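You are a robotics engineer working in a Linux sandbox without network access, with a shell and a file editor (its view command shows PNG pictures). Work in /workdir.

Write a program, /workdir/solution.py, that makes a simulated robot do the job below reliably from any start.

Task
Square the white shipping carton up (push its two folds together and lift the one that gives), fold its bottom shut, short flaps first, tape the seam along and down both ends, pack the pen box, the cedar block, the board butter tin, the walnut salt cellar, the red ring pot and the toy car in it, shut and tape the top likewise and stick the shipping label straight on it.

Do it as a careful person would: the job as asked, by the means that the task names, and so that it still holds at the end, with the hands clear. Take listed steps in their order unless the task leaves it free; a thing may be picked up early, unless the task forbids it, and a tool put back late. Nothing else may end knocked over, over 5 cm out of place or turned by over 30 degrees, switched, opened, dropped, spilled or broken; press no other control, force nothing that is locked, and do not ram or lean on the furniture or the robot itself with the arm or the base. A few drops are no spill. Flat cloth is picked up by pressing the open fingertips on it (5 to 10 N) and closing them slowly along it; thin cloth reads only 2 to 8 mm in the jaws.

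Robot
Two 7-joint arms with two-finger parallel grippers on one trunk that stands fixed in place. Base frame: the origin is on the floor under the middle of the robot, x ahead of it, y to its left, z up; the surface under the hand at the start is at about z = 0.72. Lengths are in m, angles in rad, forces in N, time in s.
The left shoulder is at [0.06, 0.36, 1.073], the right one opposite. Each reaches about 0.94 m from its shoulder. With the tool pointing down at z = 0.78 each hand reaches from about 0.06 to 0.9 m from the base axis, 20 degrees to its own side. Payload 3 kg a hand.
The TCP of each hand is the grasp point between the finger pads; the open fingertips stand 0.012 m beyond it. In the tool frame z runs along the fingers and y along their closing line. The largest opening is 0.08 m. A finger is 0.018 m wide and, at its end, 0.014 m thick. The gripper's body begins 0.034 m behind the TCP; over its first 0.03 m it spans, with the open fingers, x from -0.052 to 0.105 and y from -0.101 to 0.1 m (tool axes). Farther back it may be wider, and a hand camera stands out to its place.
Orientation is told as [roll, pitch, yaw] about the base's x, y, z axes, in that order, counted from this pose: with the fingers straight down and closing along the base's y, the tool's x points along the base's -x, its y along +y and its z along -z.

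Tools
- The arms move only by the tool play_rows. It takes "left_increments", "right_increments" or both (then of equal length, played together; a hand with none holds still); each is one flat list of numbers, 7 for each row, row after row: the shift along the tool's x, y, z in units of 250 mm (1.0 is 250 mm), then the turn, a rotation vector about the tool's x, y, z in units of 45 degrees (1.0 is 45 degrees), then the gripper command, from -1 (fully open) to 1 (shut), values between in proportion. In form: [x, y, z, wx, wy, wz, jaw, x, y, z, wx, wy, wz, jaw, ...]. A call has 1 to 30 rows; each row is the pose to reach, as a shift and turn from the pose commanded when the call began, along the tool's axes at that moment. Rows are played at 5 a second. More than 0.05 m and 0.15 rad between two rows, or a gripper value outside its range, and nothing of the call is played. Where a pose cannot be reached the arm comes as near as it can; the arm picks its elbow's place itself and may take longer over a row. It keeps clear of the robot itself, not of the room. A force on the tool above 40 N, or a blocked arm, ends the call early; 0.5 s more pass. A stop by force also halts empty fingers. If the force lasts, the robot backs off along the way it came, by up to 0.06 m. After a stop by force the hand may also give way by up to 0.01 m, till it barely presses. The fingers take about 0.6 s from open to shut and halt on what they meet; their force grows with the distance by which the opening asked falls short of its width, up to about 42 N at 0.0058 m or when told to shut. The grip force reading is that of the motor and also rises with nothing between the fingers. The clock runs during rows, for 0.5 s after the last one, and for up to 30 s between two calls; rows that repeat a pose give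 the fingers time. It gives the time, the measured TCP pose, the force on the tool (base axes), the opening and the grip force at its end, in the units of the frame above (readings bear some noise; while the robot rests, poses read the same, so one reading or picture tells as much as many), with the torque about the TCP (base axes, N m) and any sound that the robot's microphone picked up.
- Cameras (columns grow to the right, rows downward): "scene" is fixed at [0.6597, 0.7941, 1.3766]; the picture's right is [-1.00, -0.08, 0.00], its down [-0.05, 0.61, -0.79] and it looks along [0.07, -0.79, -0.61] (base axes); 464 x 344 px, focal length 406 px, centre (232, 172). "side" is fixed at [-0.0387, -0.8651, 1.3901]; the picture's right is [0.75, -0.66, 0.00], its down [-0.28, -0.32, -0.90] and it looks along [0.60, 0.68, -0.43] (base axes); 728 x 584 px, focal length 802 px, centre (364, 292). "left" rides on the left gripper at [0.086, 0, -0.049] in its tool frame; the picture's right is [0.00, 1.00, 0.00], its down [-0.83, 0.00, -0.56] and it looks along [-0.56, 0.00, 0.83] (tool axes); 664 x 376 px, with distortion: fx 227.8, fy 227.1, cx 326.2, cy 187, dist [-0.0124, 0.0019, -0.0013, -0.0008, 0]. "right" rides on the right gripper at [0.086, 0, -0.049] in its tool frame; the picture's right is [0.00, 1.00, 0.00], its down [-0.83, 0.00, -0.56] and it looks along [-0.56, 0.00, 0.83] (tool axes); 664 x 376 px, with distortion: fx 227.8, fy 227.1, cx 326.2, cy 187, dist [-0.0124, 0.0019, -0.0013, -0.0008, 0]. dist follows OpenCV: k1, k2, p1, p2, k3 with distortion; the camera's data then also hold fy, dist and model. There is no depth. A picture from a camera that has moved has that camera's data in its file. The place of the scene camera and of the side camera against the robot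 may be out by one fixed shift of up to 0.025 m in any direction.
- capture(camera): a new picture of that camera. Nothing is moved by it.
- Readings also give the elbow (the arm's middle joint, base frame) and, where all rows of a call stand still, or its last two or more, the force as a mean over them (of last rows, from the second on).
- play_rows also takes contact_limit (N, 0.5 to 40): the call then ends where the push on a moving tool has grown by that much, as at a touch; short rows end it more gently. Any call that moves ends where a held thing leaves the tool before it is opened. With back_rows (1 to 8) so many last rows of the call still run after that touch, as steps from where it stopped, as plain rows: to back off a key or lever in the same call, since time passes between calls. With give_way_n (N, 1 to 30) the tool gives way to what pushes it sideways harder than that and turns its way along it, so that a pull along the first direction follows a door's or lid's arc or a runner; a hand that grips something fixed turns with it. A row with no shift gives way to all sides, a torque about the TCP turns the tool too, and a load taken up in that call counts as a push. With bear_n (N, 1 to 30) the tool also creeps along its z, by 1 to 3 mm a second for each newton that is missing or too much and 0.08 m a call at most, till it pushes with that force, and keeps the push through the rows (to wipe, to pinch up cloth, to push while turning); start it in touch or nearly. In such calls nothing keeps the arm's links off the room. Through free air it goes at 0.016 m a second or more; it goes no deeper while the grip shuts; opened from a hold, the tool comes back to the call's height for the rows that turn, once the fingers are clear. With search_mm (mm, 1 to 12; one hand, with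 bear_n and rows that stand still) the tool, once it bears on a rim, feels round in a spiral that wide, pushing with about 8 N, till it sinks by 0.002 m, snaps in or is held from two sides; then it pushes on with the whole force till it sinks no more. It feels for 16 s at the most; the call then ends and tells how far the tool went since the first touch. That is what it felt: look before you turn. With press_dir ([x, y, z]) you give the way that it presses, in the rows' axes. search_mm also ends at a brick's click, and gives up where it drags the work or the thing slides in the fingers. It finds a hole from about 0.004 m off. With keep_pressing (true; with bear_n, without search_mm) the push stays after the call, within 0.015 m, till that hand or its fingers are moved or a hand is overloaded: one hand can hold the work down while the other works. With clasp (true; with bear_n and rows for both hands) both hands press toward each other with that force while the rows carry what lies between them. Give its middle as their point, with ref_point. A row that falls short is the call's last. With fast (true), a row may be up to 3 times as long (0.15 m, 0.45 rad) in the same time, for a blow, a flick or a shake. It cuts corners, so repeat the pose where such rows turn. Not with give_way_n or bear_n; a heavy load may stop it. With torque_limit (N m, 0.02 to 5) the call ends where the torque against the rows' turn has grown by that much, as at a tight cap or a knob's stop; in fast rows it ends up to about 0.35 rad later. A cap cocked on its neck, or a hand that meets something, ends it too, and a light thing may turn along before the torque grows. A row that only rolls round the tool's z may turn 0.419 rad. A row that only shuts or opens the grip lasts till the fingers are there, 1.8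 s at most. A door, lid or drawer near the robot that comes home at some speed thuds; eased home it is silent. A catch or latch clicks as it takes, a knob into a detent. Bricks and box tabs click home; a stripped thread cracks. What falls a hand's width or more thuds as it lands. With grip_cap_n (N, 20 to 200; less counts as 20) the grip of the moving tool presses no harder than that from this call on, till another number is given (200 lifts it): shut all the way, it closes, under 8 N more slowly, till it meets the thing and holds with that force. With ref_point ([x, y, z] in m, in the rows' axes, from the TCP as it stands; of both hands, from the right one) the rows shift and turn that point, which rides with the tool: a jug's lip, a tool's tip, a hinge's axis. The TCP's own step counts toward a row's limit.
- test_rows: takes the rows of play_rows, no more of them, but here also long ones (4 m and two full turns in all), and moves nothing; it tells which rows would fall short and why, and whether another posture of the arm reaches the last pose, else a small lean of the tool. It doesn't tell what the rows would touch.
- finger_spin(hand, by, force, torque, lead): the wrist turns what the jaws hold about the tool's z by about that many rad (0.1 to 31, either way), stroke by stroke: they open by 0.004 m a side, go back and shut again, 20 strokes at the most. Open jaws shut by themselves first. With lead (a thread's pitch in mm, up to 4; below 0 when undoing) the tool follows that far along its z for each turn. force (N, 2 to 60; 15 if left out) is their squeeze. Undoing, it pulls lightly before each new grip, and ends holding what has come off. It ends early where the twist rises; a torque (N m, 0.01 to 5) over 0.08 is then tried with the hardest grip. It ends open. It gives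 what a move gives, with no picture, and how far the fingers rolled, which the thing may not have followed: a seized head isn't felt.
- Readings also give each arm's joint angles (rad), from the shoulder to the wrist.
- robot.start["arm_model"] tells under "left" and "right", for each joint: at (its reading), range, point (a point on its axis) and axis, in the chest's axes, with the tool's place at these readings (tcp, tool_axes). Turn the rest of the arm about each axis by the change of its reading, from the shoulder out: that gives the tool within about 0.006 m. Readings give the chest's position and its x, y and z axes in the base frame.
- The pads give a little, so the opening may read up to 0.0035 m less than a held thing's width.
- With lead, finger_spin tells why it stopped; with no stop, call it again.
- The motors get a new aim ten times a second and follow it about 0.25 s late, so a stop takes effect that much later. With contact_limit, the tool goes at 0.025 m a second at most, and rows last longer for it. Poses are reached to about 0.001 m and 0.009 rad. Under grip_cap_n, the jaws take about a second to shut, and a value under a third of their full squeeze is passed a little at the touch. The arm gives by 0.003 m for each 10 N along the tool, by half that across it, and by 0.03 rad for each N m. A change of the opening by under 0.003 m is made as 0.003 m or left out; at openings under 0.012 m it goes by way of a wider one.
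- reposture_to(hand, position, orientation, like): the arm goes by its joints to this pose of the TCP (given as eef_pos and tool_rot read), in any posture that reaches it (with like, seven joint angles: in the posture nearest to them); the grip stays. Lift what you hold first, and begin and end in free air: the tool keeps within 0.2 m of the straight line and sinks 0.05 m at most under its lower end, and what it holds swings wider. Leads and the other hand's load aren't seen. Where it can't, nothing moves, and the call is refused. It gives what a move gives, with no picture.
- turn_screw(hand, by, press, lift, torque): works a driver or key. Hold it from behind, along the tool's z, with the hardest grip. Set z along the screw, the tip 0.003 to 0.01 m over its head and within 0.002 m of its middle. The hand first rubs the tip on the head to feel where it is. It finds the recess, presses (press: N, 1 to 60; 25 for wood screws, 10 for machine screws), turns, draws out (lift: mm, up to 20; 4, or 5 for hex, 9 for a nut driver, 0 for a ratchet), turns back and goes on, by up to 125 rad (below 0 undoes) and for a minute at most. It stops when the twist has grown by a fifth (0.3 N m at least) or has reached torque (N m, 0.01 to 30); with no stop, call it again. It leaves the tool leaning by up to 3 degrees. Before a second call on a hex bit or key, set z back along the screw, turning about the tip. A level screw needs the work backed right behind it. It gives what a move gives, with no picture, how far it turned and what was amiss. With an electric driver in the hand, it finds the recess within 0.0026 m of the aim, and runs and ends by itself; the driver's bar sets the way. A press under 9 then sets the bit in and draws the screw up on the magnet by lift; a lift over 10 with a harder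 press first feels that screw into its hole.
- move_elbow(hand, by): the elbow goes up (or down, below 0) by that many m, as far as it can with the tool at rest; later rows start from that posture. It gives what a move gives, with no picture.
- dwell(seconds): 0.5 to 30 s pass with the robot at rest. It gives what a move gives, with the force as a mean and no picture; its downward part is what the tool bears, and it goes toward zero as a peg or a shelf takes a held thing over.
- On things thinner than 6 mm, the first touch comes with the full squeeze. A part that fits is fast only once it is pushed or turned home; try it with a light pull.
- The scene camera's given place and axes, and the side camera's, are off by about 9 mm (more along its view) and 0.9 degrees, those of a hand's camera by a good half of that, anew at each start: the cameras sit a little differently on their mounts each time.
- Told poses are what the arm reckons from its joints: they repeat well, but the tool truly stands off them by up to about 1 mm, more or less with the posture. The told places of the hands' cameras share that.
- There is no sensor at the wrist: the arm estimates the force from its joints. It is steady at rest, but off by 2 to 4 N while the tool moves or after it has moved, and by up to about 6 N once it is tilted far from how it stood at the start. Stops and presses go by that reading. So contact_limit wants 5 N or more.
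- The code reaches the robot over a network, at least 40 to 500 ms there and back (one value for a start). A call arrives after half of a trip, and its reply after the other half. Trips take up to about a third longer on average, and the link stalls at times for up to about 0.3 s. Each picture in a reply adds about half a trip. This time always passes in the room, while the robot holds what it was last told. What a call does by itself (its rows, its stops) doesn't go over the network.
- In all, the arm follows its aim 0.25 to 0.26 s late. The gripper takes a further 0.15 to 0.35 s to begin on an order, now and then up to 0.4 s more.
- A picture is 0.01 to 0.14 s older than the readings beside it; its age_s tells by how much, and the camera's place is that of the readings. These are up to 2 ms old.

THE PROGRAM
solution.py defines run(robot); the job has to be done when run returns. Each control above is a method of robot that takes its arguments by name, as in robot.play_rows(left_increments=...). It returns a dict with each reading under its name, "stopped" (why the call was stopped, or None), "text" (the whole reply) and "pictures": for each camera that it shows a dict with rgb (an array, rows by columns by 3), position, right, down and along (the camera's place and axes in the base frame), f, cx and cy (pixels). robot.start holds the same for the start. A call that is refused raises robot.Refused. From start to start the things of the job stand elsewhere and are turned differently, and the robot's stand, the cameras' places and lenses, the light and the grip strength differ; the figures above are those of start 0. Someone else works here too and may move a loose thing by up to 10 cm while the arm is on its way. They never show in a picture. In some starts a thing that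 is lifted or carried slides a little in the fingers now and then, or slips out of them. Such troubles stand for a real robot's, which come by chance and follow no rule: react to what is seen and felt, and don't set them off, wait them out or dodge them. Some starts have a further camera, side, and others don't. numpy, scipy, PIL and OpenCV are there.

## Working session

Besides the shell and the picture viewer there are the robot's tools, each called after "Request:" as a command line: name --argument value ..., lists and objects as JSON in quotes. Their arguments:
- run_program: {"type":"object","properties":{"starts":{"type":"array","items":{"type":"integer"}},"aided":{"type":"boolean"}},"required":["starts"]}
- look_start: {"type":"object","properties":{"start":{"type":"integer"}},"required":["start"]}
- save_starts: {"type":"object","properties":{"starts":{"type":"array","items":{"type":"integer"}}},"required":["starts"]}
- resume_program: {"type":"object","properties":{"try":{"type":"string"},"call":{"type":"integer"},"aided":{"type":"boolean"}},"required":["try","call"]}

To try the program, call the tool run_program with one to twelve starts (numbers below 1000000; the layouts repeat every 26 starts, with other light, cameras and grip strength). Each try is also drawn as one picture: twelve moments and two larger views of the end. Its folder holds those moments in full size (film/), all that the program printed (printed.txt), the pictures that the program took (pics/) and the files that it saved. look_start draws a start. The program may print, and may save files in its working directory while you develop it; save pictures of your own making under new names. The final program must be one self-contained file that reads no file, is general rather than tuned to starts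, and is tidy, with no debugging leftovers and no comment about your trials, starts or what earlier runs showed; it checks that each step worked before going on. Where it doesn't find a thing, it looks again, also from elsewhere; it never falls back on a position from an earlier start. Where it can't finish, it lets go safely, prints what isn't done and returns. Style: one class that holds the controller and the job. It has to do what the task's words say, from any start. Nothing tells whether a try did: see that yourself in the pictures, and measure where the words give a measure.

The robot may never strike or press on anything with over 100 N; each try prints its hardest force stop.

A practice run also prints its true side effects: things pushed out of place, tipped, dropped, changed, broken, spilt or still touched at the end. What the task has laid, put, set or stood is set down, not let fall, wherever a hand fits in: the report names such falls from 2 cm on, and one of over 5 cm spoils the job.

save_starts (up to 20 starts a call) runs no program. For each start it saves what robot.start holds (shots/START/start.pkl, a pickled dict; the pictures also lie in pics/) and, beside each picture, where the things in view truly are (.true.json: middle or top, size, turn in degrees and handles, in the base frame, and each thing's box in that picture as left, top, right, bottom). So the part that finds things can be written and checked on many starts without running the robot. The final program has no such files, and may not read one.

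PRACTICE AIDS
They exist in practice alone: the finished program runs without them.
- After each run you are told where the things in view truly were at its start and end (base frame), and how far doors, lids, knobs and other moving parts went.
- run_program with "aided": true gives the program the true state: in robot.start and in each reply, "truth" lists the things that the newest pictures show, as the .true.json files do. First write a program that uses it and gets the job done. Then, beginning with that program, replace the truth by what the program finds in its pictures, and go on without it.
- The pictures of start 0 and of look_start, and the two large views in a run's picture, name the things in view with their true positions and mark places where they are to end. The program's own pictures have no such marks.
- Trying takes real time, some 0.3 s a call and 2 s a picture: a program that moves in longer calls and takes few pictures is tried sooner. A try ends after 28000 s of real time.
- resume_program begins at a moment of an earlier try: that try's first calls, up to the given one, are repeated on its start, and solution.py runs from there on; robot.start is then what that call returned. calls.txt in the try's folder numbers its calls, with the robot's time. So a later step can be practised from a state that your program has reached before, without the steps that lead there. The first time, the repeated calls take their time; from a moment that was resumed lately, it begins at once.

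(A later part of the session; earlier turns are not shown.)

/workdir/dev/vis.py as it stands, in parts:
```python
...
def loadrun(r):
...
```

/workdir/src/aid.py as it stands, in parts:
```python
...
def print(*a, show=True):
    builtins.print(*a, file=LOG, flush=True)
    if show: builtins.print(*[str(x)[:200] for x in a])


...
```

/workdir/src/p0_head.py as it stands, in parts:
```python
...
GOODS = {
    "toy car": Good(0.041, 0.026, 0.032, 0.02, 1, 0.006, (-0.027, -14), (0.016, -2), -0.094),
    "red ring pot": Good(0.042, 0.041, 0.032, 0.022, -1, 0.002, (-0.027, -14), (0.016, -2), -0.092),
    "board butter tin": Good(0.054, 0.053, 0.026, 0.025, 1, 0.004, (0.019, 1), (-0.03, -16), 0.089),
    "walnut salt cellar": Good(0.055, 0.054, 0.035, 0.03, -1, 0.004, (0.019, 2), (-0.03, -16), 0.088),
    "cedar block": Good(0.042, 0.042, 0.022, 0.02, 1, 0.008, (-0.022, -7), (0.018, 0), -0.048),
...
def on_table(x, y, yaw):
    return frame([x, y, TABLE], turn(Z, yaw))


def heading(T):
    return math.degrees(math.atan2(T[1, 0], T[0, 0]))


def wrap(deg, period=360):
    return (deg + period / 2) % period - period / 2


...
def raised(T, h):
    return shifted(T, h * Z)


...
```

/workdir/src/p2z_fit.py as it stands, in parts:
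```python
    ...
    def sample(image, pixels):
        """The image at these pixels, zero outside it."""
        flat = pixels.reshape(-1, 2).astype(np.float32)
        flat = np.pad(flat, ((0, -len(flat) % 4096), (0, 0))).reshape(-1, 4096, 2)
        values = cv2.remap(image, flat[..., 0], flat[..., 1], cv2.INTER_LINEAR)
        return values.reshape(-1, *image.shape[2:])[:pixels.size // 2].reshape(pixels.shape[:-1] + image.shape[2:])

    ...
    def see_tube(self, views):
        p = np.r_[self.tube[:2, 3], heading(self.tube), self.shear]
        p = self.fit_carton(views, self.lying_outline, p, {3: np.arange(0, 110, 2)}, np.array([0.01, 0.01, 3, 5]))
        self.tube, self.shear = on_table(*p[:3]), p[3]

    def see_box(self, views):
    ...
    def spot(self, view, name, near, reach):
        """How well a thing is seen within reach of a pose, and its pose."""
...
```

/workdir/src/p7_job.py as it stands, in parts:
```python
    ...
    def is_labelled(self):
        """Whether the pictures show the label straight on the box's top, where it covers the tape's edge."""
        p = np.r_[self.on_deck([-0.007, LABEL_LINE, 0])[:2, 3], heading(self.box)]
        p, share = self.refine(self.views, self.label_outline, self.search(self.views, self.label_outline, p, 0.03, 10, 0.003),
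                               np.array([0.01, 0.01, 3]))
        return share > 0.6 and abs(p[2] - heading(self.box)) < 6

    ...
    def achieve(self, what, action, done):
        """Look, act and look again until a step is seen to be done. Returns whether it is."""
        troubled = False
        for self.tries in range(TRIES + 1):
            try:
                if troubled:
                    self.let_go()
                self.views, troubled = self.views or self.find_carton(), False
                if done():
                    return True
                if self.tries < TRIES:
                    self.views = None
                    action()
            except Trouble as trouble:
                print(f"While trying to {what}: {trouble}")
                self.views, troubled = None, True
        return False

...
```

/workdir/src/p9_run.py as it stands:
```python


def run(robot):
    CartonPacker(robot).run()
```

```bash
cd /workdir && python3 - <<'EOF'
p='src/p2z_fit.py'; s=open(p).read()
s=s.replace("(0, -len(flat) % 4096)","(0, 4096 - len(flat) % 4096)")
open(p,'w').write(s)
p='src/p7_job.py'; s=open(p).read()
s=s.replace('''            except Trouble as trouble:
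                print(f"While''','''            except (Trouble, ValueError, cv2.error) as trouble:
                print(f"While''')
open(p,'w').write(s)
EOF
cat > dev/off1.py <<'EOF'
from vis import *
for s in (0,3,5,6,9,10):
    job, out = loadrun(f"057_start{s}"); job.tries=0
    vs=[o for o in out if o["step"]=="push_folds"]
    job.tube,job.shear=vs[0]["state"]["tube"],vs[0]["state"]["shear"]; t=time.time()
    job.see_tube([o["view"] for o in vs]); print(s,"tube",job.tube[:2,3],round(job.shear,1),round(time.time()-t,1),end=" | ")
    if out[-1]["step"]=="stick_label":
        job.views=[o["view"] for o in out[-2:]]; st=out[-1]["state"]; job.box,job.deck,job.flaps,job.strips=st["box"],st["deck"],st["flaps"],1
        R=job.refine
        def rf(*a):
            q,sh=R(*a); print(np.round(q,3),round(sh,2),end=" ") if len(a)==4 else 0; return q,sh
        job.refine=rf
        job.see_box(job.views); print("labelled",job.is_labelled(),end=" | ")
        mr=[o for o in out if o["step"]=="make_room"][-2:]; job.views=[o["view"] for o in mr]; print("before",job.is_labelled(),end="")
    print()
    pk=[o for o in out if o["step"]=="pack" and o["view"].hand=="left" and o["tool"]["left"][1,3]>.15]
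    done=[]
    for o in pk[:1]:
        for n in GOODS:
            sc,T=job.spot(o["view"],n,raised(on_table(.77,.22,-90),.015),.24); t=o["T"].get(n)
            print("   ",n.split()[-1],round(float(sc),2),((T[:2,3]-t["centre"][:2])*1000).round(1),T[2,3],round(wrap(heading(T)-t["yaw"],180)),end="")
    print()
EOF
cd dev && python3 off1.py
```

```text
0 tube [ 0.6876 -0.0388] 2.0 0.5 | 
    car 1.0 [-1.   0.3] 0.735 0    pot 0.99 [-1.   0.5] 0.735 0    tin 0.97 [-1.2  1. ] 0.735 0    cellar 0.89 [-1.2  1.2] 0.735 0    block 0.82 [-1.   0.8] 0.735 0    box 0.9 [0. 1.] 0.735 1
3 tube [ 0.6861 -0.0643] 1.8 0.5 | [0.667 0.002 5.756] 0.76 [0.657 0.042 5.957] 1.0 labelled True | [ 0.684  0.058 -2.689] 0.18 before False
    car 1.0 [-0.7  2. ] 0.735 0    pot 0.99 [-0.7  2. ] 0.735 8    tin 0.95 [0.  1.5] 0.735 8    cellar 0.83 [-1.2  0.8] 0.735 8    block 0.84 [-0.5  2. ] 0.735 0    box 0.88 [-0.7  1.2] 0.735 0
5 tube [ 0.6822 -0.0546] 2.0 0.5 | [ 0.67  -0.     4.288] 0.71 [0.662 0.041 4.204] 0.98 labelled True | [0.676 0.05  4.288] 0.26 before False
    car 0.96 [-1.   0.5] 0.735 -2    pot 0.98 [-1.7 -0.2] 0.735 4    tin 0.95 [-1.3  0. ] 0.735 4    cellar 0.67 [-1.3  1.7] 0.735 4    block 0.76 [-1.   0.7] 0.735 -1    box 0.89 [-0.8 -0.3] 0.735 0
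6 tube [ 0.7242 -0.0687] 2.0 0.5 | [0.668 0.    4.987] 0.74 [0.66  0.04  5.037] 0.98 labelled True | [ 0.688  0.057 -3.702] 0.19 before False
    car 0.99 [ 1.  -0.5] 0.735 0    pot 0.98 [0.5 0.2] 0.735 5    tin 0.96 [ 0.5 -0.2] 0.735 5    cellar 0.89 [-0.2 -1. ] 0.735 5    block 0.8 [ 0.5 -0.5] 0.735 -1    box 0.88 [ 0.8 -1.5] 0.735 -1
9 tube [ 0.7397 -0.035 ] 2.2 0.5 | [0.668 0.001 5.784] 0.72 [0.658 0.04  6.486] 0.96 labelled True | [0.687 0.058 1.782] 0.25 before False
    car 0.99 [-1.  -0.5] 0.735 0    pot 0.97 [-1.  -0.3] 0.735 0    tin 0.94 [-0.5  0.3] 0.735 0    cellar 0.81 [-1.2  0.5] 0.735 0    block 0.76 [-1.  0.] 0.735 0    box 0.85 [-0.7  0.2] 0.735 1
10 tube [ 0.74   -0.0355] 2.1 0.5 | [ 0.67 -0.    4.27] 0.77 [0.661 0.04  4.737] 0.97 labelled True | [0.682 0.058 1.312] 0.25 before False
    car 0.99 [-0.3 -1.3] 0.735 0    pot 0.98 [-1.  -1.8] 0.735 0    tin 0.96 [-0.5 -1.3] 0.735 0    cellar 0.86 [-1.2 -1. ] 0.735 0    block 0.77 [-1.  -0.8] 0.735 1    box 0.88 [-0.7 -2. ] 0.735 -1
```

```bash
cd /workdir && python3 build.py && wc -l solution.py && ls
```

```text
1423 solution.py
__pycache__
build.py
dev
exp
mk.sh
mont.py
pics
runs
shots
solution.py
src
src_old
start0
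v
```

```bash
cd /workdir && cat build.py && cat src/p0_head.py src/p1_motion.py
```

```text
#!/usr/bin/env python3
"""build.py [--final] [-r RUN[:START] FIRST] [-l LAST] [-c CODE | -x FILE] [-k HOOKFILE]   (steps by number)"""
import sys, glob, base64, pickle
a = sys.argv[1:]
src = "".join(open(f).read() for f in sorted(glob.glob("/workdir/src/p[0-8]*.py")))
if "--final" in a:
    src += open("/workdir/src/p9_run.py").read()
else:
    state = first = last = None
    if "-r" in a:
        run, first = a[a.index("-r") + 1:a.index("-r") + 3]; first = int(first)
        d = glob.glob(f"/workdir/runs/{int(run.split(':')[0]):03d}_start" + (run.split(':')[1] if ':' in run else '*'))[0]
        raw = open(f"{d}/state_{first}.pkl", "rb").read(); state = base64.b64encode(raw).decode()
        print("resume", d.split("/")[-1], "call", pickle.loads(raw)["calls"])
    if "-l" in a: last = int(a[a.index("-l") + 1])
    hook = open(a[a.index("-k") + 1]).read() if "-k" in a else ""
    src += open("/workdir/src/aid.py").read() + f"\nSTATE, FIRST, LAST, HOOK = {state!r}, {first!r}, {last!r}, {hook!r}\n"
    code = a[a.index('-c') + 1] if '-c' in a else open(a[a.index('-x') + 1]).read() if '-x' in a else ''
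    src += f"CODE, ONLY = {code!r}, {'-x' in a}\n"
compile(src, "solution.py", "exec")
open("/workdir/solution.py", "w").write(src)
"""Erect a flat shipping carton, tape its bottom, pack six goods, tape its top and label it.

Poses are 4 x 4 matrices in the base frame; lengths are in metres and angles in degrees.
A box frame lies on the table under the box's middle, with x along the seam.
"""
import itertools
import math
from collections import namedtuple
from contextlib import suppress
from functools import partial
from types import SimpleNamespace

import cv2
import numpy as np
from scipy.optimize import least_squares
from scipy.spatial.transform import Rotation

X, Y, Z = np.eye(3)
DOWN = np.diag([-1.0, 1.0, -1.0])
HANDS = ("left", "right")
SIDE = {"left": 1, "right": -1}
TABLE = 0.72
SHOULDER = np.array([0.06, 0.36])  # the left one
FINGERTIP = 0.012  # beyond the TCP
TRIES = 5  # for each step of the job

# The carton: hinge lines from its middle, flap length and board thickness.
HALF_LENGTH, HALF_WIDTH = 0.122, 0.087
LONG_HINGE, SHORT_HINGE, FLAP, BOARD = 0.051, 0.047, 0.086, 0.0035
FLAPS = [(0, -1), (1, 0), (0, 1), (-1, 0)]  # each is named by the way from the box's middle to its wall
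BOTTOM_UP, UPRIGHT = 0.187, 2 * LONG_HINGE + BOARD / 2  # the deck: how high its upper hinges stand

# Where the box stands while it is shut and taped (x, y, heading): the gun's whole path is in reach there.
WORKPLACE = (0.67, -0.078, -11)
LABEL_PLACE = (0.67, 0.0, 4)  # there the box leaves room for the hand at the label feeder
LABEL_LINE = 0.042  # of the label, beside the seam

FLOOR = 0.0075  # of the upright box, above the table
BOARD_TOP = 0.015  # of the order board

# The goods in packing order. Width, width where the jaws hold it, height and height of the grasp; the row across the
# box and the offset from the jaws toward that row's wall; then places along the seam: where the jaws set it down and
# where they get behind it, each with the hand's lean, and where it is pushed to.
Good = namedtuple("Good", "width waist height grasp row offset down behind goal")
GOODS = {
    "toy car": Good(0.041, 0.026, 0.032, 0.02, 1, 0.006, (-0.027, -14), (0.016, -2), -0.094),
    "red ring pot": Good(0.042, 0.041, 0.032, 0.022, -1, 0.002, (-0.027, -14), (0.016, -2), -0.092),
    "board butter tin": Good(0.054, 0.053, 0.026, 0.025, 1, 0.004, (0.019, 1), (-0.03, -16), 0.089),
    "walnut salt cellar": Good(0.055, 0.054, 0.035, 0.03, -1, 0.004, (0.019, 2), (-0.03, -16), 0.088),
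    "cedar block": Good(0.042, 0.042, 0.022, 0.02, 1, 0.008, (-0.022, -7), (0.018, 0), -0.048),
    "pen box": Good(0.04, 0.039, 0.024, 0.026, -1, -0.026, (0.008, -4), None, 0.008),
}

# Arm postures from which the two-handed moves stay clear of the joint limits.
POSTURES = {
    "ready": {"left": [0.2, 0.1, 0.1, 2.0, 0.0, 1.0, 0.3], "right": [0.2, 0.1, 0.1, 2.0, 0.0, 1.0, 0.3]},
    "hold flap": {"left": [0.66, 1.0, 0.32, 1.81, -2.25, 1.33, -0.44]},
    "clasp": {"left": [-0.1, 0.9, 0.5, 1.67, 1.2, 0.8, 0.2], "right": [-0.1, 0.8, 0.1, 1.7, 1.3, 1.2, 0.1]},
    "turn over": {"left": [0.1, 1.0, 0.2, 1.1, 1.0, 1.4, -2.1], "right": [-0.4, 0.4, 0.4, 2.2, 1.5, 0.9, -2.5]},
    "label": {"right": [-0.88, 0.89, 1.0, 1.85, -2.53, 0.47, 0.33]},
}

# Where the left hand looks at the flat carton from: target x and y, azimuth, slant, distance. The right mirrors it.
CALIBRATION_VIEWS = [(0.74, 0.16, 180, 32, 0.33), (0.74, 0.06, 135, 50, 0.37), (0.70, 0.06, 90, 42, 0.35),
                     (0.68, 0.16, 135, 15, 0.34)]
CARTON_VIEWS = [(122, 48, 0.38), (100, 42, 0.36), (135, 52, 0.43)]  # for later looks: azimuth, slant, distance

# Colours as ranges of logarithms against the carton's white: lightness, red over green, green over blue.
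TONES = {
    "red": [(-1.9, -0.15), (0.6, 1.7), (-0.1, 0.4)], "tape": [(-1.55, -0.05), (0.23, 0.6), (0.25, 0.9)],
    "green": [(-1.9, -0.45), (-0.7, -0.03), (0.0, 0.45)], "blue": [(-1.6, 0.1), (-0.7, -0.04), (-0.9, -0.16)],
    "yellow": [(-1.2, 0.4), (-0.02, 0.38), (0.5, 2.0)], "cedar": [(-1.35, 0.0), (0.32, 0.72), (0.03, 0.42)],
    "walnut": [(-1.8, -0.8), (0.15, 0.45), (0.05, 0.4)], "maple": [(-0.5, 0.4), (0.03, 0.25), (0.17, 0.39)],
    "paper": [(-0.5, 0.5), (-0.11, 0.11), (-0.13, 0.13)], "black": [(-1.9, -0.65), (-0.17, 0.07), (-0.22, 0.06)],
    "board": [(-1.2, 0.3), (0.07, 0.24), (0.19, 0.45)], "table": [(-1.4, 0.4), (-0.08, 0.07), (-0.12, 0.12)],
}

# The solids by which a thing is known, from the lowest: colour, length, width (0 if round), middle, bottom and top.
SOLIDS = {
    "pen box": [("green", 0.148, 0.037, 0, 0, 0, 0.025)],
    "cedar block": [("cedar", 0.023, 0.041, 0.0235, 0, 0, 0.022), ("cedar", 0.023, 0.041, -0.0235, 0, 0, 0.022)],
    "board butter tin": [("yellow", 0.047, 0, 0, 0, 0.026, 0.026)],
    "walnut salt cellar": [("walnut", 0.051, 0, 0, 0, 0, 0.024), ("maple", 0.0545, 0, 0, 0, 0.024, 0.033)],
    "red ring pot": [("red", 0.04, 0, 0, 0, 0.004, 0.028)],
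    "toy car": [("blue", 0.082, 0.025, 0, 0, 0.014, 0.018), ("blue", 0.041, 0.025, -0.0085, 0, 0.018, 0.032)],
    "tape gun": [("red", 0.129, 0.018, -0.0545, 0, 0.015, 0.042), ("tape", 0.108, 0, 0.072, 0.0265, 0.012, 0.054),
                 ("red", 0.0735, 0, 0.071, 0.0265, 0.053, 0.053)],
    "shipping label": [("black", 0.12, 0.118, 0, 0.026, 0, 0.074), ("paper", 0.076, 0.115, 0, 0, 0.0755, 0.0755)],
}


class Trouble(Exception):
    """A step did not work."""


def unit(v):
    v = np.asarray(v, float)
    return v / np.linalg.norm(v)


def sin(deg):
    return np.sin(np.radians(deg))


def cos(deg):
    return np.cos(np.radians(deg))


def turn(axis, deg):
    return Rotation.from_rotvec(unit(axis) * math.radians(deg)).as_matrix()


def frame(p=(0, 0, 0), R=np.eye(3)):
    T = np.eye(4)
    T[:3, :3], T[:3, 3] = R, p
    return T


def on_table(x, y, yaw):
    return frame([x, y, TABLE], turn(Z, yaw))


def heading(T):
    return math.degrees(math.atan2(T[1, 0], T[0, 0]))


def wrap(deg, period=360):
    return (deg + period / 2) % period - period / 2


def shifted(T, d):
    return frame(T[:3, 3] + d, T[:3, :3])


def raised(T, h):
    return shifted(T, h * Z)


def apply(T, points):
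    return np.asarray(points, float) @ T[:3, :3].T + T[:3, 3]


def aim(z, x):
    """The tool axes with the fingers along z and the camera toward x."""
    z = unit(z)
    y = unit(np.cross(z, x))
    return np.column_stack([np.cross(y, z), y, z])


def blend(A, B, t):
    w = Rotation.from_matrix(A[:3, :3].T @ B[:3, :3]).as_rotvec()
    return frame(A[:3, 3] + t * (B[:3, 3] - A[:3, 3]), A[:3, :3] @ Rotation.from_rotvec(w * t).as_matrix())


def apart(A, B):
    """Distance and angle between two poses."""
    angle = Rotation.from_matrix(A[:3, :3].T @ B[:3, :3]).magnitude()
    return np.linalg.norm(A[:3, 3] - B[:3, 3]), math.degrees(angle)


HAND_CAMERA = frame([0.086, 0, -0.049], np.column_stack([Y, -unit([0.83, 0, 0.56]), unit([-0.56, 0, 0.83])]))
PARKED = {"left": frame([0.52, 0.28, 1.06], DOWN), "right": frame([0.52, -0.40, 1.06], DOWN)}


class CartonPacker:
    """The controller of both arms and the packing job."""

    def __init__(self, robot):
        self.robot = robot
        self.readings = dict(robot.start)
        self.aimed = {hand: self.pose(hand) for hand in HANDS}
        self.opening = dict.fromkeys(HANDS, 0.08)
        self.sounds = ""
        self.correction = {}  # of each hand camera's mount
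        self.white = {}  # the carton's colour in each camera
        self.views = None  # the pictures of the carton, as long as nothing has been done to it since
        self.tube = None  # the lowest wall of the lying carton
        self.shear = 0  # the angle between its walls
        self.box = None  # the standing carton
        self.deck = BOTTOM_UP
        self.flaps = dict.fromkeys(FLAPS, 0)  # how far the upper flaps lean in
        self.strips = 0  # of tape on the upper seam
        self.roller = None  # the tape gun's, in the right tool's frame
        self.gun_rest = None  # the grasp at which the gun was picked up
        self.packed = set()
        self.unload = None  # puts back what a hand holds
        self.tries = 0  # that the present step has had

    # ------------------------------------------------------------------ motion

    def call(self, control, **arguments):
        try:
            reply = getattr(self.robot, control)(**arguments)
        except self.robot.Refused as refusal:
            raise Trouble(f"{control} was refused: {refusal}") from refusal
        self.readings.update(reply)
        self.sounds += "".join(line for line in reply["text"].splitlines() if line.startswith("heard"))
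        return reply

    def pose(self, hand):
        R = Rotation.from_euler("xyz", self.readings[hand + "_tool_rot"]).as_matrix() @ DOWN
        return frame(self.readings[hand + "_eef_pos"], R)

    def force(self, hand):
        return np.array(self.readings[hand + "_wrist_force"])

    def gap(self, hand):
        return self.readings[hand + "_finger_gap"]

    def give(self, hand, point=(0, 0, 0)):
        """How far a point that rides with the tool is pushed from where it was told to go."""
        return apply(self.pose(hand), point) - apply(self.aimed[hand], point)

    def play(self, rows, **options):
        """Play rows of (pose, opening) for each hand. Returns why they ended early, or None."""
        count = len(next(iter(rows.values())))
        for first in range(0, count, 30):
            arguments = {}
            for hand, path in rows.items():
                start, numbers = np.linalg.inv(self.aimed[hand]), []
                for T, opening in path[first:first + 30]:
                    step = start @ T
                    numbers += [*(step[:3, 3] / 0.25), *(Rotation.from_matrix(step[:3, :3]).as_rotvec() * 4 / math.pi),
                                np.clip(1 - opening / 0.04, -1, 1)]
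                    self.aimed[hand], self.opening[hand] = T, opening
                arguments[hand + "_increments"] = [float(n) for n in numbers]
            stop = self.call("play_rows", **arguments, **options)["stopped"]
            for hand in rows:
                distance, angle = apart(self.aimed[hand], self.pose(hand))
                if stop or distance > 0.006 + 0.0007 * np.linalg.norm(self.force(hand)) or angle > 9:
                    self.aimed[hand] = self.pose(hand)
                    stop = stop or f"the {hand} hand fell short by {distance:.3f} m and {angle:.0f} degrees"
            if stop:
                return stop
        return None

    def attempt(self, left=None, right=None, pace=0.045, twist=8.0, **options):
        """Take the hands in step through waypoints: each a pose, or a pose with the opening to have there."""
        ways = {hand: way if isinstance(way, list) else [way]
                for hand, way in zip(HANDS, (left, right)) if way is not None}
        rows = {hand: [(self.aimed[hand], self.opening[hand])] for hand in ways}
        for leg in range(max(map(len, ways.values()))):
            goals, count = {}, 1
            for hand, way in ways.items():
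                goal = way[min(leg, len(way) - 1)]
                goals[hand] = goal if isinstance(goal, tuple) else (goal, rows[hand][-1][1])
                distance, angle = apart(rows[hand][-1][0], goals[hand][0])
                count = max(count, math.ceil(distance / pace), math.ceil(angle / twist))
            for hand, (T, opening) in goals.items():
                T0, opening0 = rows[hand][-1]
                rows[hand] += [(blend(T0, T, t), opening0 + t * (opening - opening0))
                               for t in np.arange(1, count + 1) / count]
        return self.play({hand: path[1:] for hand, path in rows.items()}, **options)

    def move(self, left=None, right=None, **options):
        stop = self.attempt(left, right, **options)
        if stop:
            raise Trouble(stop)

    def travel(self, left=None, right=None, **options):
        """A move that begins in free air, where the hands stand just as they were told."""
        for hand, way in zip(HANDS, (left, right)):
            distance, angle = apart(self.aimed[hand], self.pose(hand))
            if way is not None and (distance > 0.0025 or angle > 2.5):
                self.aimed[hand] = self.pose(hand)
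        self.move(left, right, **options)

    def grip(self, hand, opening, **options):
        self.play({hand: [(self.aimed[hand], opening)] * 2}, **options)
        return self.gap(hand)

    def reposture(self, hand, T, posture):
        angles = Rotation.from_matrix(T[:3, :3] @ DOWN).as_euler("xyz")
        stop = self.call("reposture_to", hand=hand, position=T[:3, 3].tolist(), orientation=angles.tolist(),
                         like=POSTURES[posture][hand])["stopped"]
        self.aimed[hand] = self.pose(hand) if stop else T
        if stop:
            raise Trouble(stop)

    def lifted(self, hand, height=1.05):
        return raised(self.aimed[hand], max(0.0, height - self.aimed[hand][2, 3]))

    def rise(self, *hands, height=1.05):
        self.travel(**{hand: self.lifted(hand, height) for hand in hands})

    def park(self, *hands):
        """Straight up, then out of the other hand's way with open jaws."""
        self.travel(**{hand: [self.lifted(hand), (PARKED[hand], 0.08)] for hand in hands})

    def reset(self, *hands):
        """Park the hands with their arms in the usual posture."""
        for hand in hands:
            stop = self.attempt(**{hand: self.lifted(hand)})
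            if self.aimed[hand][2, 3] < 0.98:
                raise Trouble(stop)
            self.reposture(hand, PARKED[hand], "ready")

    def put_down(self, hand, rest):
        """Set what the hand holds down at this grasp, unless it is gone. Returns whether it was still there."""
        held = self.grip(hand, 0) > 0.008
        if held:
            self.move(**{hand: [self.lifted(hand, rest[2, 3] + 0.22), raised(rest, 0.22), raised(rest, 0.025)]}, pace=0.03)
            self.attempt(**{hand: rest}, pace=0.004, contact_limit=10)
            self.grip(hand, self.gap(hand) + 0.024)
        self.unload = None
        self.attempt(**{hand: self.lifted(hand, rest[2, 3] + 0.05)}, pace=0.012)
        return held

    def let_go(self):
        """Put back what the hands hold, back them off along their fingers and park them."""
        if self.unload:
            self.unload()
        self.attempt(**{hand: [(self.aimed[hand], min(0.08, self.gap(hand) + 0.01))] * 4
                        + [self.aimed[hand] @ frame(-0.03 * Z)] for hand in HANDS}, pace=0.01)
        self.reset(*HANDS)
```

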